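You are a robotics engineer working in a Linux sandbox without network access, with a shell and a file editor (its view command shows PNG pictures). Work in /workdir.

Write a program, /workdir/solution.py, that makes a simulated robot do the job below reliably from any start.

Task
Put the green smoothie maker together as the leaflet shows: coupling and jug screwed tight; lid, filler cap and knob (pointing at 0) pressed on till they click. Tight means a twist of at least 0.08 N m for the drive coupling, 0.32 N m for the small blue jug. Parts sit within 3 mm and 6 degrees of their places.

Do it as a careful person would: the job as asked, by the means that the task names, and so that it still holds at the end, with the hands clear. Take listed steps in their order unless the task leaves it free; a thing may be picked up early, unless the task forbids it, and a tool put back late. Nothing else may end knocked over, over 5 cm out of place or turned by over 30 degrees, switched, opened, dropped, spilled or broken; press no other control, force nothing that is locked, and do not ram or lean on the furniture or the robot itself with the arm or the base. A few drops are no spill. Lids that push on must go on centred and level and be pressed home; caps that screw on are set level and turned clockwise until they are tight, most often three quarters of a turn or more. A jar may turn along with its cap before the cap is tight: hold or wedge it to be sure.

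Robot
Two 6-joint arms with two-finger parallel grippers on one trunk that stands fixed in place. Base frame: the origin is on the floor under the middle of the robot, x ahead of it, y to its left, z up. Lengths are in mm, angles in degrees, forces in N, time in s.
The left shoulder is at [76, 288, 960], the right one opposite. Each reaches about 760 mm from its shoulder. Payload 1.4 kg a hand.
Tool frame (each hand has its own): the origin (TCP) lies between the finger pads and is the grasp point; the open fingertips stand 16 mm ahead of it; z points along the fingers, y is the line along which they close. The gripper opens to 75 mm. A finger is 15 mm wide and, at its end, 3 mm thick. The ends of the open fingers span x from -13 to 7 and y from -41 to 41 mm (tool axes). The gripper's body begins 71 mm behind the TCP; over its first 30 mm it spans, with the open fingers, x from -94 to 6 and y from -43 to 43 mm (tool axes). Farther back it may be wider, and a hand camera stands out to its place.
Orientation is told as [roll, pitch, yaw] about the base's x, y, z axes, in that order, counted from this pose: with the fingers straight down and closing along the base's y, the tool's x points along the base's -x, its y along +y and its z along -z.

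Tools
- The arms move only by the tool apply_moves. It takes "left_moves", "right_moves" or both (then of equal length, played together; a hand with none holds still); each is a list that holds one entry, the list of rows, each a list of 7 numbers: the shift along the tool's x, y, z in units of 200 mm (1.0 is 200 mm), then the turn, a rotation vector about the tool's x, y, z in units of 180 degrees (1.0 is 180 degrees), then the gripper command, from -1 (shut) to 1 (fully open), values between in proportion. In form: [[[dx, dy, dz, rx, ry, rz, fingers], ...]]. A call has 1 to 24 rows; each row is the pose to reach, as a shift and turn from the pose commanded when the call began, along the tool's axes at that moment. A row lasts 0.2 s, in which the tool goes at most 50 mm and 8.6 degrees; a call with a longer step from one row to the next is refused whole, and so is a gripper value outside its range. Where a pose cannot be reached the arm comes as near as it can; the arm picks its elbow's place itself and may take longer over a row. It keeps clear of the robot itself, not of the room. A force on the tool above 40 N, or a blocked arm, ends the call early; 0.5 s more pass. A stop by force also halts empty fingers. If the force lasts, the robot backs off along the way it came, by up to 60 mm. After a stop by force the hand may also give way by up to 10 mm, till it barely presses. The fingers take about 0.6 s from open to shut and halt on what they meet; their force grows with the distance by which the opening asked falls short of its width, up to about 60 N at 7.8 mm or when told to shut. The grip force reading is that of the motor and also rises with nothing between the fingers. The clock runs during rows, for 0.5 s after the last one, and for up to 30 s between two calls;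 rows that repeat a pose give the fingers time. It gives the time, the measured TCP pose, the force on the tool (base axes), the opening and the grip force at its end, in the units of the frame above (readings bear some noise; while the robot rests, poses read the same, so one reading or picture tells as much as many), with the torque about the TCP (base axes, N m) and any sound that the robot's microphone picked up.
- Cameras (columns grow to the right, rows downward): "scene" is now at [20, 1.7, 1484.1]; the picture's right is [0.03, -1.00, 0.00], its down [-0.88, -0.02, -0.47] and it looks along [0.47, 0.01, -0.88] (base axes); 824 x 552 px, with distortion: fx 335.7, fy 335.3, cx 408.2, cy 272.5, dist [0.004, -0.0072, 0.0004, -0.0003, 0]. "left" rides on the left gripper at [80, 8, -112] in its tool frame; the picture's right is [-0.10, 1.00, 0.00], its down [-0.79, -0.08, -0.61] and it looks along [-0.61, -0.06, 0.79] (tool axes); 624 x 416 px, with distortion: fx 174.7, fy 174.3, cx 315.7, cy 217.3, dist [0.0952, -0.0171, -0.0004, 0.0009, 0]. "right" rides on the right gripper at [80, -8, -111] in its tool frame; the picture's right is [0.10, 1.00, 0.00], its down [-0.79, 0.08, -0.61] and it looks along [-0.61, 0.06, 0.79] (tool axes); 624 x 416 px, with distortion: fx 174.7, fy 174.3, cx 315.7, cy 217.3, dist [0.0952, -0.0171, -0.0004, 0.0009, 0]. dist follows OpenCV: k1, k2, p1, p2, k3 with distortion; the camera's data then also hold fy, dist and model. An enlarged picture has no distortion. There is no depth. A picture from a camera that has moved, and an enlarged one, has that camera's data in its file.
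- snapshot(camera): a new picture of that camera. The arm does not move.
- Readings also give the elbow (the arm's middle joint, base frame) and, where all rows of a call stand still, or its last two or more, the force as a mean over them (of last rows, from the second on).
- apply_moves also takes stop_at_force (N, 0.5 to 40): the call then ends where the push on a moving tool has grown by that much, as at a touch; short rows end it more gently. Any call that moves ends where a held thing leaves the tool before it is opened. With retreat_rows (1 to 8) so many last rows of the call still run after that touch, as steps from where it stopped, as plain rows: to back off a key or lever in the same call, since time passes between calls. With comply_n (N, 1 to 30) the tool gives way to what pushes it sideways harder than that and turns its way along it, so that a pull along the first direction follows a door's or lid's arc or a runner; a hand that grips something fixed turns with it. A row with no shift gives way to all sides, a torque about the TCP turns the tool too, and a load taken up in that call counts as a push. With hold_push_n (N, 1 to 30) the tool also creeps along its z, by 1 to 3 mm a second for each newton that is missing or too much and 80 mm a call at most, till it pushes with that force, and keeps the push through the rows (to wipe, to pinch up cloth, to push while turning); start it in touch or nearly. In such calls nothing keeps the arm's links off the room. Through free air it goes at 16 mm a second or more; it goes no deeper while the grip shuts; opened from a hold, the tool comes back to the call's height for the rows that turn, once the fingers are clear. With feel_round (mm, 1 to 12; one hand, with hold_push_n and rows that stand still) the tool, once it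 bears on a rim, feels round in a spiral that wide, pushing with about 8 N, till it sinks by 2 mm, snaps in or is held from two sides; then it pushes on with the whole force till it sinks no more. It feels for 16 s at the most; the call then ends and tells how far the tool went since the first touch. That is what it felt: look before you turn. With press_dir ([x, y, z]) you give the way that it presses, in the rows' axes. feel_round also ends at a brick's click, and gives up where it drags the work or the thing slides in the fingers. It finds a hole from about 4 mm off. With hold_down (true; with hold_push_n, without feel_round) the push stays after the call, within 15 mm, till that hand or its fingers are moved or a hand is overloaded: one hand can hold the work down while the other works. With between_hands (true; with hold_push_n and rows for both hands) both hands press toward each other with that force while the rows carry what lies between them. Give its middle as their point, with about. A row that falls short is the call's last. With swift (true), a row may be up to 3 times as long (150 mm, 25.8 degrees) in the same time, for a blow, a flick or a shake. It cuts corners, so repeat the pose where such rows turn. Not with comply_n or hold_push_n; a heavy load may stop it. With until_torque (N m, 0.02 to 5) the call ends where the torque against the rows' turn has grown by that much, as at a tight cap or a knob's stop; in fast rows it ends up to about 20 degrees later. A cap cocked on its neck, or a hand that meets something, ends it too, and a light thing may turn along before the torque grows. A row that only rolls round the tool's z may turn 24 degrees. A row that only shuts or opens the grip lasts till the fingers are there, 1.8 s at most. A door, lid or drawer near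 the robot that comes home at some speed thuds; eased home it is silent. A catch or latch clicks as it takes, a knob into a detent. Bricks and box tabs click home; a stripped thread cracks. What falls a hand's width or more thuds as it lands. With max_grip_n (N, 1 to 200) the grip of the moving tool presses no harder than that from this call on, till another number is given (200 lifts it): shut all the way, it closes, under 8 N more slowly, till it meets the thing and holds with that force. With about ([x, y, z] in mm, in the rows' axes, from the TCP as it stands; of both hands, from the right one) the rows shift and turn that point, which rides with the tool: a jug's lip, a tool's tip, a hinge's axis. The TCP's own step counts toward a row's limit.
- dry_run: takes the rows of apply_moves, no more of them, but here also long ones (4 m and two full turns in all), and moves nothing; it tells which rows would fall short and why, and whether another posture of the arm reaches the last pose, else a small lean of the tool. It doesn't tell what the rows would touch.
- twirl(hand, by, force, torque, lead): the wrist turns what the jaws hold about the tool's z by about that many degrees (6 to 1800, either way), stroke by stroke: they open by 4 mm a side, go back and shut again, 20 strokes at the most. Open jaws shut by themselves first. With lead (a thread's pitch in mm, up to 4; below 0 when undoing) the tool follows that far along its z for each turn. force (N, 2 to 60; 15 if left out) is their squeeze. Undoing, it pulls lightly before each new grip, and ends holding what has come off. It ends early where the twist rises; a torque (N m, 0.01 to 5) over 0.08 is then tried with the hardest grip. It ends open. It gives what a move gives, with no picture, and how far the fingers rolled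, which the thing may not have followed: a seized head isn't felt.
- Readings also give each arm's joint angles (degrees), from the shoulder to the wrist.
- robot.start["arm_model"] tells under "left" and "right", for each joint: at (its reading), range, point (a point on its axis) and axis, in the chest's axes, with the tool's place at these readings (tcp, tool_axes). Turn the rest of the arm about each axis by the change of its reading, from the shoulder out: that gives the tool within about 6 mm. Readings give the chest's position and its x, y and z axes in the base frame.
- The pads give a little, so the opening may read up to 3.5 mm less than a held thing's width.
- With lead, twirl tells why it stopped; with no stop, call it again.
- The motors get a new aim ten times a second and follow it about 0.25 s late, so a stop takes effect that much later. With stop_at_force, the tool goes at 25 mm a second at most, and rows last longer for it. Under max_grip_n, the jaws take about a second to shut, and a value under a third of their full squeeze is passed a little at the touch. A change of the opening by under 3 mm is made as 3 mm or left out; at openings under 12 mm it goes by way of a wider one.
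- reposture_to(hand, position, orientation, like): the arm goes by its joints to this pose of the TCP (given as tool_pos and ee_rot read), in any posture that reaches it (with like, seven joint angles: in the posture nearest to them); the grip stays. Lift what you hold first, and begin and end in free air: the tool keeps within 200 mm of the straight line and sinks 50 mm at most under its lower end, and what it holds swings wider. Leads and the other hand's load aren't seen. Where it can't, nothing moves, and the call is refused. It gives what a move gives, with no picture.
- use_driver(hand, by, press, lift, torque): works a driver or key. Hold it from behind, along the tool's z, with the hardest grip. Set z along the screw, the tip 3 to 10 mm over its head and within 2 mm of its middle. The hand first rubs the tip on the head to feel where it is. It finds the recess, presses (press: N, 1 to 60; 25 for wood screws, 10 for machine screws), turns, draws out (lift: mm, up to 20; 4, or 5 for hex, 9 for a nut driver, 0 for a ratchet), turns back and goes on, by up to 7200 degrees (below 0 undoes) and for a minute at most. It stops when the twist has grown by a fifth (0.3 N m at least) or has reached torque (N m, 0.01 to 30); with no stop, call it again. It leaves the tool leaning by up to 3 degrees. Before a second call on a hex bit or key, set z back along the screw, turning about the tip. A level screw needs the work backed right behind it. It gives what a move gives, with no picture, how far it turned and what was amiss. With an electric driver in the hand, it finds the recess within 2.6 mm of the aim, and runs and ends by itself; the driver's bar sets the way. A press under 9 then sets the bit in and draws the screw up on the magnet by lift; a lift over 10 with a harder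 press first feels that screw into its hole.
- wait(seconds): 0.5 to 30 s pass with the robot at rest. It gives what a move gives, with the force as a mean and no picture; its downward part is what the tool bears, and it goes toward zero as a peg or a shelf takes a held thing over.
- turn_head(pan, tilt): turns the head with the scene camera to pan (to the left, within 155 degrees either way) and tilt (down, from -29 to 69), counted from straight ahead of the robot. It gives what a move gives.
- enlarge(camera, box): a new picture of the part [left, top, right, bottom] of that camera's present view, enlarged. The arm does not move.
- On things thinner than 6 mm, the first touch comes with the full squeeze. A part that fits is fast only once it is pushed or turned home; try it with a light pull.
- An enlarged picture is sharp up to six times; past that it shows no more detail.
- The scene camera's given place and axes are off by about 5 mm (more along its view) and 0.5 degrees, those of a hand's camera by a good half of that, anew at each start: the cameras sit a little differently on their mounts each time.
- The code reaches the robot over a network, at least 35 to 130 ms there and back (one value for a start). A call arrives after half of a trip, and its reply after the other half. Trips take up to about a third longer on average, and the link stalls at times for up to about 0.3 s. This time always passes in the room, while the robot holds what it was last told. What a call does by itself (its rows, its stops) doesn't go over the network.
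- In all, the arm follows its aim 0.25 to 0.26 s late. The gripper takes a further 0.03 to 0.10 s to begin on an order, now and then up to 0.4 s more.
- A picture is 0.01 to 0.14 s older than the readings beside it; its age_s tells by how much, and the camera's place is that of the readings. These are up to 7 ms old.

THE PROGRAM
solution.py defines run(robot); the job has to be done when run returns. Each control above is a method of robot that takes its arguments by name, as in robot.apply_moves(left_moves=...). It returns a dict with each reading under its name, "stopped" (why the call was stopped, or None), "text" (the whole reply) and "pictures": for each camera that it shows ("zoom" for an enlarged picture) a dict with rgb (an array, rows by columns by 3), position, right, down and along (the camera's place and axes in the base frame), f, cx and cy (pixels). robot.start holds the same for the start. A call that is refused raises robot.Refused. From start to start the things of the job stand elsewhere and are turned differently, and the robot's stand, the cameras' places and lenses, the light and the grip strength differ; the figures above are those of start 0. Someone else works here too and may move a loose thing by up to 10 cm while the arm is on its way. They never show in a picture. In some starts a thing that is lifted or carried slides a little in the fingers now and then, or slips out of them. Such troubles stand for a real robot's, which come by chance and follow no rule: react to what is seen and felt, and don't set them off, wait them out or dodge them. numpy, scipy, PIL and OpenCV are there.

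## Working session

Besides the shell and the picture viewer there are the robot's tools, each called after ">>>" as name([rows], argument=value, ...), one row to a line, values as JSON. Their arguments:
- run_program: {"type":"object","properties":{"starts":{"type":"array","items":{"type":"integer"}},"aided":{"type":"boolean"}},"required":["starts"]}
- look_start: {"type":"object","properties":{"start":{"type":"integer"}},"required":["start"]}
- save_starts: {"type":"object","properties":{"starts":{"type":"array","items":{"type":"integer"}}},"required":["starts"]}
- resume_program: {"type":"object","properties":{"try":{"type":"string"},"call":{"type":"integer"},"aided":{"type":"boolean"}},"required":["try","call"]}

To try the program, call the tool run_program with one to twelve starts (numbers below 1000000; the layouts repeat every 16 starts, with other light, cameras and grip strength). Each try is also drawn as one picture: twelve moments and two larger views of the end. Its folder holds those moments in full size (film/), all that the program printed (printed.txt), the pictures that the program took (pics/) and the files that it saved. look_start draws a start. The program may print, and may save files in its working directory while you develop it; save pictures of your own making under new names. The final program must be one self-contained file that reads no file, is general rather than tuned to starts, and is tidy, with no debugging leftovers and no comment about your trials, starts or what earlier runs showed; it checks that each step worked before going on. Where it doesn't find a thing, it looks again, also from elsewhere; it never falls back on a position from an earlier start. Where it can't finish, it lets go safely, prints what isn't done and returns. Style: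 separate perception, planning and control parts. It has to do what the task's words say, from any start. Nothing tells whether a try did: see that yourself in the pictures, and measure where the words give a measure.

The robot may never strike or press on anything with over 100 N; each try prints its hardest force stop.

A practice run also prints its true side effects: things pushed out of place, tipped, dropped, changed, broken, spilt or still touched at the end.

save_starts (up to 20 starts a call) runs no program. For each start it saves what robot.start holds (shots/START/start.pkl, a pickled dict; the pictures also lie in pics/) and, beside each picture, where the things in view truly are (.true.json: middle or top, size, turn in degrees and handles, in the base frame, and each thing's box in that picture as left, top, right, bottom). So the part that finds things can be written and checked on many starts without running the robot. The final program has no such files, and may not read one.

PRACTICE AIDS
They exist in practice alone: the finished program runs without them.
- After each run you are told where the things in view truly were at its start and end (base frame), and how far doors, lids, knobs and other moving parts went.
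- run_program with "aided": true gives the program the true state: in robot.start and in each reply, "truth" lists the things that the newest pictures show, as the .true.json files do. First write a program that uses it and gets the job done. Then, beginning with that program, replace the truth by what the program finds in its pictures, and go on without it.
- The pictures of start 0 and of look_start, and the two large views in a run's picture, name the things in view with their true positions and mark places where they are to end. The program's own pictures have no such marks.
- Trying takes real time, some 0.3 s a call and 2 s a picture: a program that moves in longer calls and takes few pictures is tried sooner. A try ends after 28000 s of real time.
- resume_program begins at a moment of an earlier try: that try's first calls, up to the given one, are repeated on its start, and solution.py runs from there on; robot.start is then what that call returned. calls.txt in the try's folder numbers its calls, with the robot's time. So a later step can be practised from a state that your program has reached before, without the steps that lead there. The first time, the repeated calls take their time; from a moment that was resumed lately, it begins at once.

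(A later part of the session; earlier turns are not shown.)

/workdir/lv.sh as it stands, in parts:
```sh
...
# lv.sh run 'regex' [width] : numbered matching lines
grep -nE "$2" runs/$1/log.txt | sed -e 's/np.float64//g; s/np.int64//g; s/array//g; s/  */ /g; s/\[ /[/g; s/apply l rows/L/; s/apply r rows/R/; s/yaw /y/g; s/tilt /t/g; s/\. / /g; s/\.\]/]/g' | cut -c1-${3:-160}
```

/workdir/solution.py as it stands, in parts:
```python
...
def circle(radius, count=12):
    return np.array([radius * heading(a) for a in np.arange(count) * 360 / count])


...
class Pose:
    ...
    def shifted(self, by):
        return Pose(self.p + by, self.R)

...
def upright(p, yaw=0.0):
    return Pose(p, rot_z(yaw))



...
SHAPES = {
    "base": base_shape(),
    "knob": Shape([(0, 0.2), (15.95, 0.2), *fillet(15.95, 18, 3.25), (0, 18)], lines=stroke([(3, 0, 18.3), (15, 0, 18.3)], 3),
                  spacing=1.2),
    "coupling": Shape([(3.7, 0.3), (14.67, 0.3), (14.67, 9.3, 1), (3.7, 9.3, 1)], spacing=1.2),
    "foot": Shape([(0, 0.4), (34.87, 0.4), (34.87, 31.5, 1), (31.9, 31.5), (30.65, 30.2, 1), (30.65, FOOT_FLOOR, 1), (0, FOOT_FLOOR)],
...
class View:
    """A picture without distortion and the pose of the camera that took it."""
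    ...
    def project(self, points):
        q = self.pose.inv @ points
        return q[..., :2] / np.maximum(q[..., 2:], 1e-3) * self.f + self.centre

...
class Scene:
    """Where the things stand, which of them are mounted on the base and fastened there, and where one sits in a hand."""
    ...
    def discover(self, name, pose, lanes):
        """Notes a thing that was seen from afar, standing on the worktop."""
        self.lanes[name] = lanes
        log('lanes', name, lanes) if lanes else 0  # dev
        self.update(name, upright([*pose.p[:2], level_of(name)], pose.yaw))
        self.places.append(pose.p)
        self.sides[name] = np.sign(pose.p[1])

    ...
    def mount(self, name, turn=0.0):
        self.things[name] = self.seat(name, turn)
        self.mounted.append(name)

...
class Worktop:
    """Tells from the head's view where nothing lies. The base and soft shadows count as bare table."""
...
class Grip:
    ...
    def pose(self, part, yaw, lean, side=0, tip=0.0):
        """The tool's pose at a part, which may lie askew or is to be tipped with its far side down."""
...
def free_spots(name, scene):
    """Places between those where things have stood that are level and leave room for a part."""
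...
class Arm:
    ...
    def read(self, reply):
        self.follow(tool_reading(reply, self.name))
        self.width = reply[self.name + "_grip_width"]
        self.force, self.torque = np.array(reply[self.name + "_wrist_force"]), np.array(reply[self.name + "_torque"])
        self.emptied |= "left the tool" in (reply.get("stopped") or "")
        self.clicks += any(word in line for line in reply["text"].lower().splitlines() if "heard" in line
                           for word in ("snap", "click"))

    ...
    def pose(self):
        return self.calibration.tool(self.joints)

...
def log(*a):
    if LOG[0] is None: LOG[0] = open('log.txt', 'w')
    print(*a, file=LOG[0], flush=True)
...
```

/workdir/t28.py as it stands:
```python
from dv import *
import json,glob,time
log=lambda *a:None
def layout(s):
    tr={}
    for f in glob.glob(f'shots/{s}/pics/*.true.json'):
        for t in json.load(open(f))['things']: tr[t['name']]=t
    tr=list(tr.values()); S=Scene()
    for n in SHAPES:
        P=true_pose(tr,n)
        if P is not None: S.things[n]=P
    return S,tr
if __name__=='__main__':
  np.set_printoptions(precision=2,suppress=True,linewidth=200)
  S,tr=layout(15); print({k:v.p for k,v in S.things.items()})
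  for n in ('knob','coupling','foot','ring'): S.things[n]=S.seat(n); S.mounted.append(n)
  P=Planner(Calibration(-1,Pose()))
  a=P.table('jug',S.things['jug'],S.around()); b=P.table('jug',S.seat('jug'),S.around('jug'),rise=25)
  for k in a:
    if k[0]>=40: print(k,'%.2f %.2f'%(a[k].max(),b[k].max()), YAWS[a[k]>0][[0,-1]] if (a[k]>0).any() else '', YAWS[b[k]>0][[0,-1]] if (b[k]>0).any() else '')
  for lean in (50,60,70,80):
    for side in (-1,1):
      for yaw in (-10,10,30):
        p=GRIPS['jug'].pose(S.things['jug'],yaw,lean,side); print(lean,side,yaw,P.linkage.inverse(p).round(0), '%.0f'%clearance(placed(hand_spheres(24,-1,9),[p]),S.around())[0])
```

>>> resume_program(try="031_start149", call=745, aided=true)

```text
start 149: the program ran to its end; ended at 881 s after 69 calls; force stops 0; side effects: none; picture: runs/034_start149/film.png
truly, at the start (base frame, mm): green motor base middle [481.0, -99.0, 792.0], turned -88.0 degrees; jug foot middle [617.0, 226.0, 760.0], turned 60.0 degrees; sealing ring middle [578.0, 80.0, 754.0], turned -90.0 degrees; speed knob middle [512.0, 155.0, 753.0], turned 109.0 degrees; drive coupling middle [483.0, 80.0, 750.0], turned -90.0 degrees; small blue jug middle [564.0, -461.0, 819.0], turned 92.0 degrees; small black lid middle [470.0, -330.0, 759.0], turned -88.0 degrees; yellow filler cap middle [450.0, -494.0, 758.0], turned -88.0 degrees; baking tray middle [517.0, -406.0, 746.0], turned -88.0 degrees
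truly, at the end (base frame, mm): green motor base middle [476.0, -96.0, 792.0], turned -80.0 degrees; jug foot middle [511.0, -88.0, 848.0], turned 100.0 degrees; sealing ring middle [511.0, -88.0, 854.0], turned -105.0 degrees; speed knob middle [419.0, -106.0, 783.0], turned -79.0 degrees; small blue jug middle [564.0, -461.0, 819.0], turned 92.0 degrees; small black lid middle [470.0, -330.0, 759.0], turned -88.0 degrees; yellow filler cap middle [450.0, -494.0, 758.0], turned -88.0 degrees; baking tray middle [538.0, 140.0, 746.0], turned -90.0 degrees; baking tray middle [517.0, -406.0, 746.0], turned -88.0 degrees
ring: the ring does not sit right
True
```

```bash
cd /workdir; for r in 033_start144 034_start149; do grep -A1 -B1 "^tuck" runs/$r/log.txt | sed 's/np.int64//g' | cut -c1-170; grep "^examine" runs/$r/log.txt | cut -c1-120; done; grep "^plan.*jug\|TROUBLE\|^look jug" runs/031_start147/log.txt | sed 's/np.int64//g' | cut -c1-150 | head -20; cat t42.py | head -40
```

```text
  #60 t618.9 apply  l rows 1 p[431.9 -24.5 882.5] F[-1.3  1.1  0.7] T[0.02, -0.03, 0.02] w0.0/0 
tuck ((-100), (25), -1) [-0.9  0.4  0. ] [-6.1 -4.3  0. ] [-21.  -11.7   7.2] ring [452.  -2. 852.] yaw -57.0 tilt 0
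  #61 t620.9 apply  l rows 7 p[424.7  -4.8 882. ] F[ 0.5 -1.5 -0.2] T[-0.04, 0.0, 0.02] w0.0/0 
tuck end [-28.7   7.9   7.2] ring [452.  -1. 852.] yaw -58.0 tilt 1
  #62 t623.0 apply  l rows 8 p[449.7 -17.4 924.3] F[-1.9  0.8 -1.2] T[-0.01, -0.01, 0.02] w0.0/0 
examine ring [-2.7  0.2  5.9] yaw -178.6 tilt 10.5 ring [453.  -2. 850.] yaw -57.0 tilt 10 base [453.1  -1.2 740. ] yaw 
examine ring [-1.5 -0.1  5.7] yaw -179.4 tilt 10.4 ring [453.  -2. 850.] yaw -57.0 tilt 10 base [453.1  -1.2 740. ] yaw 
examine ring [-0.6  0.9  0.4] yaw 0.0 tilt 0.6 ring [452.  -2. 852.] yaw -58.0 tilt 0 base [453.1  -1.2 740. ] yaw -148.
  #64 t873.8 apply  r rows 1 p[493.3 -90.7 869.8] F[0.1 1.1 4.2] T[0.0, 0.04, 0.0] w0.0/7 
tuck ((60), (20), 1) [-0.9  0.4  0. ] [-11.9  -3.4   0. ] [-16.1  -1.5   1.7] ring [512. -91. 851.] yaw -105.0 tilt 10
  #65 t875.4 apply  r rows 5 p[490.3 -84.7 869.5] F[ 2.8 -1.7  4.6] T[-0.06, -0.02, 0.05] w0.0/7 
tuck end [-18.3   2.9   1.4] ring [511. -89. 852.] yaw -105.0 tilt 0
  #66 t877.4 apply  r rows 7 p[509.  -89.7 903.4] F[-2.2 -0.3 -1.1] T[-0.01, -0.05, 0.01] w0.0/7 
examine ring [-1.6 -1.1  5.7] yaw 154.5 tilt 10.0 ring [512. -91. 851.] yaw -105.0 tilt 10 base [511.  -89.8 740. ] yaw 
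examine ring [-1.6 -0.6  5.8] yaw 154.6 tilt 9.9 ring [512. -91. 851.] yaw -105.0 tilt 10 base [511.  -89.8 740. ] yaw -
examine ring [ 1.  -0.   0.8] yaw -0.0 tilt 0.7 ring [511. -88. 852.] yaw -105.0 tilt 0 base [511.  -89.8 740. ] yaw -17
plan jug -inf ((-180), (-45), -1) -171.0554208120497
TROUBLE jug the jug and its seat are not both within reach
plan jug -inf ((-180), (-45), -1) -170.75735948127033
plan stop jug [296. 102. 744.] 0.6981941368766558 ((-10), (50), -1) 70
plan stop jug [296. 210. 744.] 0.6712756133232902 ((-10), (50), -1) 75
look jug [ 717.6 -159.   743.3] yaw -39.8 tilt 0.4 q 0.82 437 moved [-3.6  6.2 -0.7] true jug [ 713.5 -157.2  744. ] yaw -40.0 tilt 0
look jug [ 717.  -158.9  743.2] yaw -39.8 tilt 0.4 q 0.78 445 moved [-0.7  0.  -0.1] true jug [ 713.5 -157.2  744. ] yaw -40.0 tilt 0
look jug [ 716.3 -158.9  744. ] yaw -37.8 tilt 0.4 q 0.79 475 moved [-0.7  0.   0.8] true jug [ 712.1 -156.8  744. ] yaw -38.0 tilt 0
plan jug 1.5333208655939152 ((-40), (30), -1) 74.26017802128612
look jug [296.7  96.3 744.8] yaw 29.8 tilt 0.2 q 0.77 576 moved [ 0.7 -5.7  0.8] true jug [293.4  97.2 744. ] yaw 30.0 tilt 0
look jug [296.5  96.2 744.3] yaw 30.0 tilt 0.2 q 0.72 553 moved [-0.2 -0.1 -0.4] true jug [293.4  97.2 744. ] yaw 30.0 tilt 0
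look jug [296.7  95.7 744.2] yaw 27.8 tilt 0.5 q 0.76 533 moved [ 0.2 -0.5 -0.2] true jug [294.2  96.6 744. ] yaw 29.0 tilt 0
look jug [388.2 -52.7 859.2] yaw 25.4 tilt 0.2 q 0.73 539 moved [0.2 0.5 3.7] true jug [383.7 -50.4 859. ] yaw 26.0 tilt 0
look jug [389.  -52.4 859.5] yaw 25.8 tilt 0.2 q 0.81 555 moved [0.9 0.3 0.3] true jug [383.7 -50.4 859. ] yaw 26.0 tilt 0
look jug [388.9 -52.4 860.2] yaw 25.7 tilt 0.4 q 0.82 542 moved [-0.1  0.   0.7] true jug [383.7 -50.4 859. ] yaw 26.0 tilt 0
look jug [388.2 -52.4 860.1] yaw 25.3 tilt 0.1 q 0.79 524 moved [-0.7  0.  -0.1] true jug [383.5 -50.1 859. ] yaw 25.0 tilt 0
look jug [388.3 -52.9 858.4] yaw -73.8 tilt 0.3 q 0.80 549 moved [ 0.1 -0.5 -1.8] true jug [383.1 -50.3 858. ] yaw -74.0 tilt 0
look jug [388.5 -52.7 859.3] yaw -73.6 tilt 0.4 q 0.83 543 moved [0.3 0.2 1. ] true jug [383.1 -50.3 858. ] yaw -74.0 tilt 0
look jug [387.6 -52.6 859.1] yaw -73.7 tilt 0.2 q 0.81 509 moved [-0.9  0.1 -0.2] true jug [383.4 -51.2 858. ] yaw -75.0 tilt 0
look jug [388.3 -51.4 857.1] yaw -174.2 tilt 0.3 q 0.75 536 moved [ 0.7  1.1 -2. ] true jug [383.4 -50.1 857. ] yaw -175.0 tilt 0
from t40 import *
import time
for s in (115,127):
    S,v=scene_run('runs/024_start%d'%s,last=True)
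    for n in ('knob','coupling','foot','ring'):
        S.things[n]=S.seat(n); S.mounted.append(n)
    P=Planner(Calibration(-1,Pose())); sp=free_spots('jug',S); print(len(sp)); d=np.hypot(*(sp-P.linkage.root)[:,:2].T); o=np.argsort(d)[:6]; print(sp[o,:2].tolist(),d[o])
    t=time.time()
    try: g,pl=P.stopover('jug',S); print(g,pl.p,pl.yaw)
    except Trouble as e: print(e)
    print(time.time()-t)
    print({k:round(v.max(),2) for k,v in P.seatings('jug',S).items() if v.max()>0})
    print({k:round(v.max(),2) for k,v in P.table('jug',S.things['jug'],S.around()).items() if v.max()>0})
    print({k:round(v.max(),2) for k,v in P.table('jug',upright(sp[o[0]]),S.around('jug')).items() if v.max()>0})
```

```bash
cd /workdir && grep -B9 -A3 "^tuck (" runs/033_start144/log.txt | sed 's/np.int64//g' | cut -c1-190; grep -B9 -A3 "^tuck (" runs/034_start149/log.txt | sed 's/np.int64//g' | cut -c1-190
```

```text
find jug [ 726.7 -195.3] [ 726.7 -195.3  750. ] yaw -35.9 tilt 0.5 q 0.85 true jug [ 712.6 -195.4  744. ] yaw -36.0 tilt 0
find lid [ 579.1 -200.8] [ 579.1 -200.8  750. ] yaw 0.0 tilt 0.5 q 0.90 true lid [ 569. -201.  744.] yaw -36.0 tilt 0
find cap [ 701.5 -320.1] [ 701.3 -320.   746.2] yaw -0.0 tilt 0.2 q 0.97 true cap [ 685. -318.  744.] yaw -36.0 tilt 0
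  #55 t612.5 apply  l rows 23 p[453.6 -14.9 920.3] F[-1.4  0.9  0. ] T[-0.01, -0.01, 0.01] w15.2/0 
look base [456.1  -7.3 740.3] yaw -148.5 tilt 0.5 q 0.82 383 moved [-6.  -5.9  0.3] true base [453.1  -1.2 740. ] yaw -148.0 tilt 0
  #57 t615.2 apply {'max_grip_n': 15} l rows 1 p[455.1 -17.  920.4] F[-0.8 -0.4  0.3] T[0.02, 0.02, 0.01] w0.0/0 
  #58 t617.0 apply  l rows 6 p[435.3 -21.6 884.2] F[ 2.6 -2.1 -0.4] T[-0.01, 0.03, 0.0] w0.0/0 
  #59 t618.1 apply  l rows 3 p[431.5 -24.9 882.5] F[-1.9  2.4  0. ] T[-0.01, -0.06, 0.02] w0.0/0 
  #60 t618.9 apply  l rows 1 p[431.9 -24.5 882.5] F[-1.3  1.1  0.7] T[0.02, -0.03, 0.02] w0.0/0 
tuck ((-100), (25), -1) [-0.9  0.4  0. ] [-6.1 -4.3  0. ] [-21.  -11.7   7.2] ring [452.  -2. 852.] yaw -57.0 tilt 0
  #61 t620.9 apply  l rows 7 p[424.7  -4.8 882. ] F[ 0.5 -1.5 -0.2] T[-0.04, 0.0, 0.02] w0.0/0 
tuck end [-28.7   7.9   7.2] ring [452.  -1. 852.] yaw -58.0 tilt 1
  #62 t623.0 apply  l rows 8 p[449.7 -17.4 924.3] F[-1.9  0.8 -1.2] T[-0.01, -0.01, 0.02] w0.0/0 
find jug [ 581.4 -438.5] [ 581.4 -438.5  739.8] yaw -86.8 tilt 0.1 q 0.85 true jug [ 563.2 -439.5  744. ] yaw -88.0 tilt 0
find lid [ 484.1 -326.3] [ 484.  -326.3  741.7] yaw 0.0 tilt 0.1 q 0.94 true lid [ 470. -330.  744.] yaw -88.0 tilt 0
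find cap [ 465.6 -490.9] [ 465.6 -491.   741.6] yaw -3.3 tilt 0.1 q 0.96 true cap [ 450. -494.  744.] yaw -88.0 tilt 0
  #59 t867.9 apply  r rows 23 p[519.  -85.3 909. ] F[-0.2 -0.5  0. ] T[-0.04, 0.0, 0.0] w16.2/0 
look base [513.8 -86.5 738.8] yaw -169.9 tilt 0.3 q 0.86 251 moved [-11.5  -1.1  -1.2] true base [511.  -89.8 740. ] yaw -170.0 tilt 0
  #61 t870.0 apply {'max_grip_n': 15} r rows 1 p[520.  -83.9 909.3] F[-0.6 -0.2 -0.2] T[0.01, -0.02, 0.01] w0.0/7 
  #62 t871.8 apply  r rows 6 p[492.8 -89.2 870.8] F[1.9 0.  1.6] T[-0.01, 0.03, 0.02] w0.0/6 
  #63 t873.0 apply  r rows 3 p[493.4 -91.1 869.9] F[-0.1  0.5  1.9] T[-0.01, 0.02, 0.0] w0.0/7 
  #64 t873.8 apply  r rows 1 p[493.3 -90.7 869.8] F[0.1 1.1 4.2] T[0.0, 0.04, 0.0] w0.0/7 
tuck ((60), (20), 1) [-0.9  0.4  0. ] [-11.9  -3.4   0. ] [-16.1  -1.5   1.7] ring [512. -91. 851.] yaw -105.0 tilt 10
  #65 t875.4 apply  r rows 5 p[490.3 -84.7 869.5] F[ 2.8 -1.7  4.6] T[-0.06, -0.02, 0.05] w0.0/7 
tuck end [-18.3   2.9   1.4] ring [511. -89. 852.] yaw -105.0 tilt 0
  #66 t877.4 apply  r rows 7 p[509.  -89.7 903.4] F[-2.2 -0.3 -1.1] T[-0.01, -0.05, 0.01] w0.0/7 
```

```bash
cd /workdir && cat t40.py | head -50; grep -n "turn_" runs/031_start147/log.txt | cut -c1-60; ls runs/031_start147/pics | grep scene.png | tr '\n' ' '
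```

```text
from t28 import *
import sys,re
np.set_printoptions(precision=1,suppress=True,linewidth=200)
def scene_run(d,last=False):
    S=Scene(); L=open(d+'/log.txt').read().split('\n'); idx=[i for i,l in enumerate(L) if 'turn_' in l]
    calls=[l.split() for l in open(d+'/calls.txt')]
    for i in (idx if last else idx[:1]):
        n=int(L[i].split()[0][1:])
        for l in L[i+1:]:
            if not l.startswith('find'): break
            nm=l.split()[1]; p=np.array([float(x) for x in re.findall(r'\[(.*?)\]',l)[1].split()]); q=float(l.split(' q ')[1].split()[0]); yaw=float(l.split('yaw')[1].split()[0])
            if q>0.7 or q>.45 and nm=='jug':
                S.discover(nm,upright(p,yaw))
                if nm=='base': pb=p
    fs=sorted(glob.glob(d+'/pics/*_scene.png')); k=int(os.path.basename(fs[-1] if last else [f for f in fs if not os.path.basename(f).startswith('000')][0])[:3])
    f=[f for f in sorted(glob.glob(d+'/pics/*_zoom.png')) if int(os.path.basename(f).split('_')[0])>k][0]; v=View(load(f))
    v.pose=v.pose.shifted(S.things['base'].p-pb)
    S.worktop=Worktop(v,S.things['base']); return S,v
if __name__=='__main__':
  ims=[]
  for d in sorted(glob.glob('runs/024_*'))+sorted(glob.glob('runs/021_*')):
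    S,v=scene_run(d); w=handier_way(S); b=S.things['base']; print(int(d.split('start')[1])%16,b.p[:2],None if w is None else (b.p+w)[:2],end=' | ')
    im=v.rgb[...,::-1].copy(); W=WORKTOP.reshape(-1,3)-4*UP; W=W[np.linalg.norm(W-b.p,axis=1)<260]
    for u in v.project(W[~S.worktop.bare(W)]).astype(int): cv2.circle(im,tuple(u),0,(255,0,255),-1)
    for P,c in ((b.shifted(w if w is not None else 0),(255,0,0)),):
        for u in v.project(P@np.vstack([circle(63,40),[(135,y,0) for y in range(-44,45,4)]])).astype(int): cv2.circle(im,tuple(u),1,c,-1)
    u=v.project(b.p).astype(int); ims.append(np.pad(im,((200,200),(300,300),(0,0)))[u[1]+140:u[1]+370,u[0]+170:u[0]+430])
  cv2.imwrite('/tmp/m.png',np.vstack([np.hstack(ims[i:i+6]) for i in range(0,24,6)]))
3:  #3 t6.8 turn_ {'pan': 0, 'tilt': 57} 
50:  #45 t71.7 turn_ {'pan': 0, 'tilt': 57} 
670:  #493 t559.6 turn_ {'pan': 0, 'tilt': 57} 
676:  #500 t566.7 turn_ {'pan': 0, 'tilt': 57} 
682:  #507 t573.8 turn_ {'pan': 0, 'tilt': 57} 
000_scene.png 005_scene.png 056_scene.png 538_scene.png 545_scene.png 552_scene.png 
```

```bash
cd /workdir && cat > t59.py <<'E'
from solution import *
import glob,json,re,sys
def load(f):
    j=json.load(open(f[:-3]+'json')); j['rgb']=cv2.imread(f)[...,::-1]; return j
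def scene_at(d,which):
    S=Scene(); L=open(d+'/log.txt').read().split('\n'); idx=[i for i,l in enumerate(L) if 'turn_' in l]
    for i in idx[:which+1]:
        for l in L[i+1:]:
            if l.startswith('lanes'): continue
            if not l.startswith('find'): break
            nm=l.split()[1]; p=np.array([float(x) for x in re.findall(r'\[(.*?)\]',l)[1].split()]); q=float(l.split(' q ')[1].split()[0]); yaw=float(l.split('yaw')[1].split()[0])
            if q>0.7 or q>.45 and nm=='jug':
                S.discover(nm,upright(p,yaw),[])
                if nm=='base': pb=p
    num=lambda f:int(os.path.basename(f).split('_')[0])
    fs=sorted([f for f in glob.glob(d+'/pics/*_scene.png') if num(f)],key=num); k=num(fs[which])
    f=min([f for f in glob.glob(d+'/pics/*_zoom.png') if num(f)>k],key=num); v=View(load(f))
    v.pose=v.pose.shifted(S.things['base'].p-pb)
    S.worktop=Worktop(v,S.things['base']); return S,v
if __name__=='__main__':
    ims=[]
    for w in (2,4):
        S,v=scene_at('runs/031_start147',w)
        for n in ('knob','coupling','foot','ring'): S.mount(n)
        sp=free_spots('jug',S); print(SHAPES['jug'].radius,sp[:,:2].tolist())
        im=v.rgb[...,::-1].copy(); im[S.worktop.cluttered>0]=(im[S.worktop.cluttered>0]*.5+[120,0,120]).astype(np.uint8)
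        for u in v.project(np.array(S.places)).astype(int): cv2.circle(im,tuple(u),2,(0,255,255),-1)
        if len(sp):
            for u in v.project(sp).astype(int): cv2.circle(im,tuple(u),1,(0,255,0),-1)
        ims.append(cv2.resize(im[150:520,150:700],None,fx=1.4,fy=1.4))
    cv2.imwrite('/tmp/m.png',np.hstack(ims))
E
python3 t59.py
```

```text
55.25570357417579 []
55.25570357417579 [[296.0, 102.0], [296.0, 210.0], [296.0, 222.0], [296.0, 234.0], [296.0, 246.0], [296.0, 258.0], [308.0, 222.0], [308.0, 234.0]]
```

View /tmp/m.png

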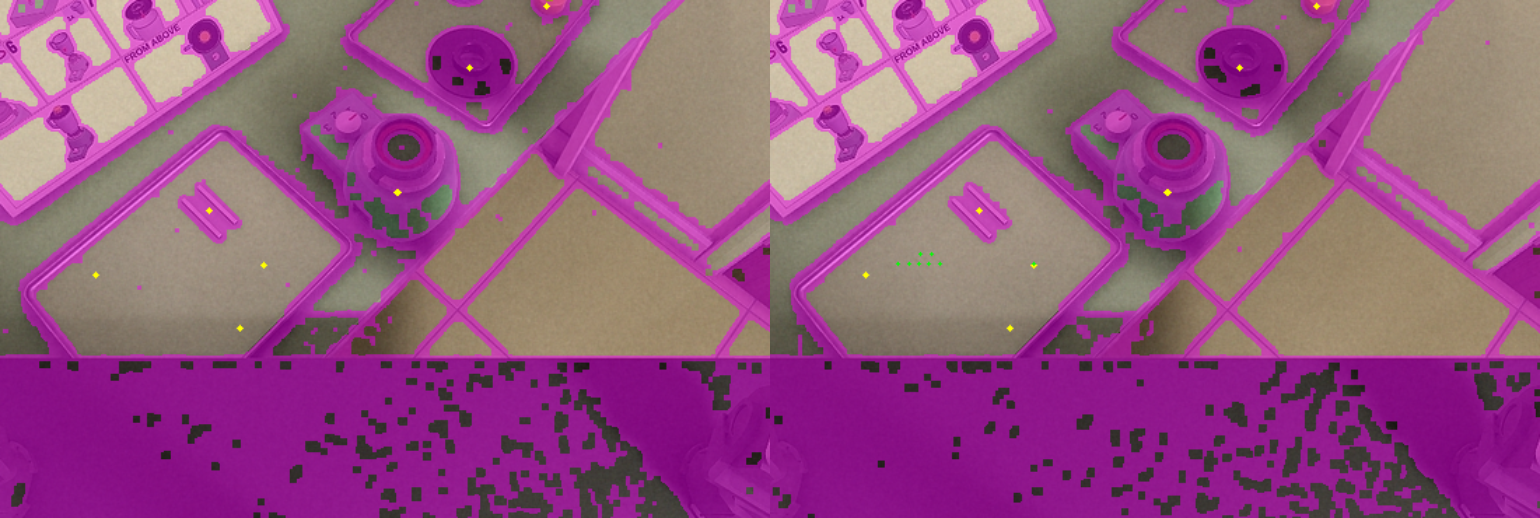

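```bash
cd /workdir; ls; wc -l src/*.py; cat build.sh
```

```text
__pycache__
base1.pkl
baseviews.pkl
build.sh
bundle.py
cal12.pkl
cal12b.pkl
dev.py
dev_run.py
devvis.py
dv.py
ed.py
exp1.py
exp2.py
exp3.py
exp4.py
exp5.py
exp6.py
exp7.py
exp8.py
exp9.py
exp_from.py
exp_knob.py
exp_left.py
exp_pull.py
fails.py
glyphs.pkl
harness.py
ik.py
ims_base.pkl
ims_foot.pkl
ims_knob.pkl
kin.py
lg.sh
lv.sh
mont.py
pics
res1.pkl
runs
shapes0.py
shapes1.py
shots
solution.py
src
src_v1
src_v2
src_v3
src_v4
src_v5
src_v6
src_v7
start0
t1.py
t10.py
t11.py
t12.py
t13.py
t14.py
t15.py
t16.py
t17.py
t18.py
t19.py
t2.py
t20.py
t21.py
t22.py
t23.py
t24.py
t25.py
t26.py
t27.py
t28.py
t29.py
t3.py
t30.py
t31.py
t32.py
t33.py
t34.py
t35.py
t36.py
t37.py
t38.py
t39.py
t4.py
t40.py
t41.py
t42.py
t43.py
t44.py
t45.py
t46.py
t47.py
t48.py
t49.py
t5.py
t50.py
t51.py
t52.py
t53.py
t54.py
t55.py
t56.py
t57.py
t58.py
t59.py
t6.py
t7.py
t8.py
t9.py
vis0.py
which.py
   115 src/a_head.py
   148 src/b_models.py
    85 src/b_parts.py
   221 src/c_fit.py
   256 src/d_calib.py
   159 src/e_survey.py
    70 src/f_kin.py
   328 src/g_plan.py
   235 src/h_control.py
   395 src/i_hand.py
   197 src/j_job.py
  2209 total
#!/bin/bash
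# build.sh [extra dev files...] -> solution.py
cd /workdir
cat $(for f in a_head f_kin b_models b_parts c_fit d_calib e_survey g_plan h_control i_hand j_job; do [ -f src/$f.py ] && echo src/$f.py; done) "$@" > solution.py
python3 -c "import solution" && echo built $(wc -l < solution.py)
```

```bash
cd /workdir; cat src/e_survey.py
```

```text
# =============================================================================
# Perception: finding the things on the table
# =============================================================================

# How a thing stands out from what is round it (brightness, red against green, yellow against blue), where on it
# that shows, at which radii round that point, and at which radius its surroundings lie. The knob is known by its pointer.
LOOKS = {
    "base": ((0.0, -0.22, 0.0), (0, 0, 30), (20, 45), 105),
    "jug": ((-0.05, -0.12, -0.19), (0, 0, 85), (15, 38), 98),
    "lid": ((-0.9, 0.0, 0.0), (0, 0, 15), (25, 48), 80),
    "cap": ((0.15, 0.11, 0.66), (0, 0, 20), (6, 15), 40),
    "ring": ((-0.2, 0.45, 0.22), (0, 0, 8), (26,), 46),
    "foot": ((-0.45, -0.05, -0.05), (0, 0, 22), (14, 28), 58),
    "coupling": ((-0.72, 0.0, 0.0), (0, 0, 7), (6, 10), 26),
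    "knob": ((-0.12, 0.12, 0.06), (9, 0, 18), (1.2,), 7),
}
WORKTOP = np.stack(np.meshgrid(np.arange(140, 880, 3.0), np.arange(-570, 570, 3.0), TRAY, indexing="ij"), axis=-1)[:, :, 0]
WITHIN_REACH = np.any([np.linalg.norm((WORKTOP - Linkage(side).root)[..., :2], axis=-1) < 790 for side in (-1, 1)], axis=0)


def tones_round(view, points, radii):
    """The picture's tones on level circles round the points."""
    return np.array([sample(view.tone, view.project(points + offset)) for radius in radii for offset in circle(radius)])


def likeness(view, name, points):
    """How much the colours at the points, against those nearly all round them, are a thing's; about 1 at best."""
    colour, _, radii, outside = LOOKS[name]
    weights = np.array([1.0, 3.0, 2.5], np.float32)
    contrasts = (tones_round(view, points, radii).mean(axis=0) - tones_round(view, points, [outside])) * weights
    colour = colour * weights / np.sum((colour * weights) ** 2)
    along = np.sort(contrasts @ colour, axis=0)[2]
    across = np.linalg.norm(np.cross(np.median(contrasts, axis=0), colour), axis=-1)
    return (np.minimum(along, 1 + 0.1 * np.tanh(along - 1)) - across / np.maximum(along, 1)) * view.shows(view.project(points))


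def likely_places(view, name):
    """The places on the worktop that look most like a thing, best first."""
    _, middle, radii, outside = LOOKS[name]
    score = np.maximum(likeness(view, name, WORKTOP + middle[2] * UP), 0).astype(np.float32)
    score = cv2.GaussianBlur(score, (0, 0), (outside - radii[-1]) / 12) * WITHIN_REACH
    span = 2 * int(SHAPES[name].radius / 3) + 1
    peaks = (score == cv2.dilate(score, np.ones((span, span)))) & (score > 0.1)
    return WORKTOP[peaks][np.argsort(-score[peaks])]


def level_of(name):
    return {"base": TABLE, "ring": TRAY + 7}.get(name, TRAY)


def verify(view, name, shape, place):
    """The best fit of a thing that stands near a place; it counts for nothing where the colours are wrong.

    The base's shape tells enough, and parts on it hide its colour.
    """
    guess = upright([*place[:2], level_of(name)])
    guesses = [guess] + leanings(guess, (0, 0, 0), 12) * (name == "ring")
    fit = locate(view, shape, guesses, 20 + 1.2 * shape.radius, slack=(20, 20, 4, 1, 1, 15), sweep=180 * (name in MARKED))
    coloured = likeness(view, name, fit.pose @ [LOOKS[name][1]])[0] > 0
    return fit.quality * (coloured or name == "base" and fit.quality > 0.7), fit.pose


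def find(eye, view, name, shape, known, last=None):
    """A thing's pose, or None, from enlargements of its last place and of likely ones that no known thing takes up."""
    def taken(point):
        return any(np.linalg.norm((point - pose.p)[:2]) < SHAPES[other].radius + 8 for other, pose in known.items())

    needed = np.interp(shape.radius, [16, 22, 50], [0.72, 0.6, 0.45])
    best = (needed, None)
    places = [*([last.p] if last else []), *likely_places(view, name)]
    for place in [place for place in places if not taken(place)][:8]:
        close = eye.look(place + shape.height / 2 * UP, {"base": 135, "jug": 105}.get(name, 1.5 * shape.radius + 15) + shape.height / 4)
        quality, pose = verify(close, name, shape, place)
        show(close, [(shape, pose)], 'find%s %.2f' % (name, quality), flip=False)  # dev
        log('find', name, place[:2], fp(pose), 'q %.2f' % quality, 'true', eye.robot.tinfo(name))  # dev
        if quality > best[0] and not taken(pose.p):
            best = (quality, pose)
        if best[0] > needed + 0.1:
            break
    return best[1]


def rims(view, middle):
    """The bearing and distance of each long straight edge close to a place on the worktop, such as a tray's rim."""
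    normals, distances, strength = circle(1, 240)[:, None, None], np.arange(12, 31, 0.5), 0
    for along in (np.arange(18, 80, 1.5), -np.arange(18, 80, 1.5)):
        pixels = view.project(middle + 8 * UP + normals * distances[:, None, None] + np.cross(UP, normals) * along[:, None])
        tones = sample(view.tone[..., 0], pixels)
        in_sight = view.shows(pixels) & (view.on_level(pixels, PLATE_TOP)[..., 0] > PLATE_FRONT + 10)
        low, high = np.percentile((tones[:, 2:] - tones[:, :-2]) * in_sight[:, 1:-1], [30, 70], axis=2)
        strength = np.maximum(strength, np.maximum(low, -high))
    best = strength.max(axis=1)
    peaks = np.flatnonzero((best == maximum_filter1d(best, 61, mode="wrap")) & (best > 0.1))
    return [(bearing(normals[i, 0, 0]), distances[1 + np.argmax(strength[i] > best[i] / 2)]) for i in peaks]


def rails(view, middle):
    """The bearing along which the picture changes least near a point: that of the rails which the ring lies on."""
    points = middle + np.vstack([circle(radius, 5 * radius) for radius in range(2, 16)])

    def change(angle):
        ahead, behind = (sample(view.tone, view.project(points + way * heading(angle))) for way in (-1, 1))
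        return np.abs(ahead - behind).mean()

    return min(range(0, 180, 3), key=change)


def lanes(eye, name, pose):
    """The directions (bearing, spread) in which the hand has to face for its fingers to get down beside a low part."""
    if name == "ring":
        return [(rails(eye.look(pose.p, 40), pose.p), 15)]
    edges = rims(eye.look(pose.p, 80), pose.p) if name in ("knob", "coupling") else []
    return [(toward, np.interp(distance, [18, 24, 28, 30], [14, 30, 48, 90])) for toward, distance in edges]


def steepness(tone):
    return np.linalg.norm(np.dstack([cv2.Sobel(tone, cv2.CV_32F, *way) / 8 for way in ((1, 0), (0, 1))]), axis=2)


class Worktop:
    """Tells from the head's view where nothing lies. The base and soft shadows count as bare table."""

    def __init__(self, view, base):
        self.view = view
        sharp = steepness(view.tone) - steepness(cv2.GaussianBlur(view.tone, (0, 0), 2.5))
        self.cluttered = cv2.morphologyEx(cv2.dilate(np.float32(sharp > 0.016), np.ones((3, 3))), cv2.MORPH_CLOSE, np.ones((5, 5)))
        redness = cv2.GaussianBlur(view.tone[..., 1], (0, 0), 2)
        beside = sample(redness, view.project(base @ circle(85, 36)))
        table = np.median(beside[beside > np.percentile(beside, 75) - 0.09])
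        covered = np.maximum(self.cluttered, redness > table + 0.045)
        tower = np.vstack([circle(75, 36), circle(72, 36) + 45 * UP, circle(58, 36) + 125 * UP])
        panel = [corner for edge in box_edges((0, -56, 0), (148, 56, 40)) for corner in edge]
        for solid in (tower, panel):
            cv2.fillConvexPoly(covered, cv2.convexHull(np.round(view.project(base @ solid)).astype(np.int32)), 0)
        self.covered = cv2.morphologyEx(covered, cv2.MORPH_OPEN, np.ones((2 * int(7 * view.scale(base.p)) + 1,) * 2))

    def plain(self, points):
        return sample(self.cluttered, self.view.project(points)) < 0.5

    def bare(self, points):
        return sample(self.covered, self.view.project(points)) < 0.5


def survey(head, scene):
    """Finds the base, with what is mounted on it, and the parts on the worktop; what isn't seen stays as it was."""
    view, seen = head.glance(), {}
    for name in LOOKS:
        if name not in scene.things or scene.on_worktop(name):
            pose = find(head, view, name, scene.shape(name, whole=True), seen, scene.things.get(name))
            if pose:
                seen[name] = pose
                scene.discover(name, pose, lanes(head, name, pose))
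    if "base" in seen:
        view.pose = view.pose.shifted(scene.things["base"].p - seen["base"].p)
    if "base" in scene.things:
        scene.worktop = Worktop(view, scene.things["base"])
    return seen
```

```bash
cd /workdir; cat src/j_job.py
```

```text
# =============================================================================
# The job
# =============================================================================


class Job:
    """The leaflet's steps in their order; each is checked, and tried again after a fresh look if it fails."""

    ATTEMPTS = 8

    def __init__(self, robot):
        self.scene, self.head = Scene(), Head(robot)
        self.hands = [Hand(robot, name, self.scene) for name in ("left", "right")]
        self.mishaps = (Trouble, robot.Refused)
        self.up_to_date = False
        self.threaded = set()

    def run(self):
        steps = {"knob": self.fit_knob, "coupling": self.screw_on, "foot": self.set_in, "ring": self.fit_ring,
                 "jug": self.screw_on, "lid": self.press_on, "cap": self.press_on}
        to_do = list(steps)
        for name, step in steps.items():
            if self.attempt(step, name):
                to_do.remove(name)
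                log('DONE', name)  # dev
            elif name not in self.scene.fastened:
                break
        self.free_hands()
        print("Not done: " + ", ".join(to_do) if to_do else "The smoothie maker is put together.")

    def attempt(self, step, name):
        """Carries out a step, clearing up and looking round after each mishap; tells whether it worked."""
        for count in range(1, self.ATTEMPTS + 1):
            try:
                if not self.up_to_date:
                    self.look_round()
                if name not in self.scene.things or count % 3 == 0 and self.scene.on_worktop(name):
                    self.search(name)
                step(name)
                return True
            except self.mishaps as trouble:
                print(f"{name}: {trouble}")
                log('TROUBLE', name, trouble)  # dev
                self.free_hands()
                self.up_to_date = False
        return False

    def free_hands(self):
        for hand in self.hands:
            for action in (hand.put_back, hand.put_back, hand.release, hand.release, hand.park, hand.park):
                try:
                    action()
                except self.mishaps as trouble:
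                    print(f"{hand.arm.name} hand: {trouble}")
                    log('TROUBLE free', trouble)  # dev

    def use(self, hand):
        """Makes a hand the one at work and parks the other."""
        self.hands.sort(key=lambda other: other is not hand)
        self.hands[1].park()
        return hand

    def hand_for(self, name):
        """The hand at work, unless the other one is clearly nearer to a thing."""
        distances = [np.linalg.norm(hand.arm.linkage.root - self.scene.things[name].p) for hand in self.hands]
        return self.use(self.hands[int(distances[1] < distances[0] - 50 and self.hands[0].part is None)])

    def look_round(self):
        """Finds the things, brings the base within easy reach and has both hands learn where they truly are."""
        for hand in self.hands:
            hand.park()
        seen = survey(self.head, self.scene)
        if "base" not in self.scene.things:
            self.search("base")
        way = handier_way(self.scene) if "base" in seen and "jug" not in self.scene.mounted else None
        if way is not None:
            hand = self.hand_for("base")
            if not hand.calibrated:
                hand.calibrate()
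            hand.pull(way)
            hand.calibrate(Hand.VANTAGES[2:4])
        for hand in self.hands[::-1]:
            if not hand.calibrated:
                self.use(hand).calibrate()
        self.up_to_date = True

    def search(self, name):
        """Looks for a thing with the hands' cameras: on the side where it was last, on the other, and on its seat."""
        hands = sorted(self.hands, key=lambda hand: -hand.arm.side * self.scene.sides.get(name, 1))
        if any(self.use(hand).search(name) for hand in hands) or name in self.scene.things:
            return
        if name not in self.scene.sides:
            raise Trouble(f"the {name} can't be found")
        self.scene.mount(name)
        self.check(self.hand_for(name), name, highest=8)

    # ---- the steps ----

    def bring(self, name):
        """Takes a part to its seat, unless it is there already, and gives the hand that is to go on with it.

        A part that can't go straight there is first set down on the way.
        """
        for _ in range(3):
            hand = self.hand_for(name)
            if name in self.scene.mounted:
                return hand
            turn = hand.take(name, lambda: hand.planner.transfer(name, self.scene))
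            if turn is not None:
                hand.set_in(turn)
                return hand
            self.look_round()
            hand = self.hand_for(name)
            hand.put_down(hand.take(name, lambda: hand.planner.stopover(name, self.scene)))
        raise Trouble(f"the {name} can't be brought to its seat")

    def check(self, hand, name, highest=2.5):
        """Lets go of a part and makes sure that it is on its seat; if it is not, it counts as loose again."""
        was_held, host_seen, last = hand.part is not None, False, None
        if was_held:
            hand.let_go()
        for seen, found in hand.examine(name, was_held):
            if found and np.linalg.norm(found.p[:2]) < 4 and -4 < found.p[2] < highest and found.tilt < 4:
                self.scene.things[name] = self.scene.seat(name) @ found
                return found
            host_seen, last = host_seen or seen, found or last
        if host_seen and name not in self.scene.fastened | self.threaded:
            self.scene.unmount(name, last)
        raise Trouble(f"the {name} does not sit right")

    def set_in(self, name):
        self.check(self.bring(name), name)

    def fit_ring(self, name):
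        ring = self.scene.things[name]
        if name not in self.scene.mounted and ring.gap(self.scene.seat(name))[0] < 25:
            if ring.tilt > 4:
                self.hand_for(name).tuck_in(name)
            self.scene.mount(name)
        self.set_in(name)

    def fit_knob(self, name):
        hand = self.bring(name)
        for _ in range(6):
            fast = name in self.scene.fastened
            if fast or hand.part is None:
                askew = self.check(hand, name, highest=2.5 if fast else 8).yaw
                if fast and abs(askew) < 4.5:
                    return
                hand.take_hold(name, -askew)
            hand.check_hold()
            askew = hand.gauge(SEATS[name].pose, keyed=True)[3]
            if abs(askew) < 1.5 and not fast:
                self.press_home(hand, name)
            elif abs(askew + hand.twist(-askew)) > 1:
                hand.let_go()
        if hand.part is None and name not in self.scene.fastened:
            self.scene.mounted.remove(name)
        raise Trouble("the knob does not point at 0")

    def press_home(self, hand, name):
        """Presses a part until it clicks; one that three firm presses leave at its full depth has clicked unheard."""
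        for _ in range(3):
            hand.take_hold(name, 0)
            hand.press()
            if name in self.scene.fastened:
                return
            height = self.check(hand, name, highest=8).p[2]
        if height > 1.5:
            raise Trouble(f"the {name} does not click")
        self.scene.fastened.add(name)

    def press_on(self, name):
        hand = self.bring(name)
        if name not in self.scene.fastened:
            self.press_home(hand, name)
        self.check(hand, name)

    def screw_on(self, name):
        hand, resisted = self.bring(name), 0
        if name not in self.threaded:
            self.check(hand, name, highest=8)
        for _ in range(16):
            if name in self.scene.fastened:
                return self.check(hand, name, highest=4)
            if hand.part:
                hand.let_go()
            hand.take_hold(name, -120)
            self.threaded.add(name)
            resisted = hand.screw(resisted)
        raise Trouble(f"the {name} does not get tight")


def run(robot):
    Job(robot).run()
```

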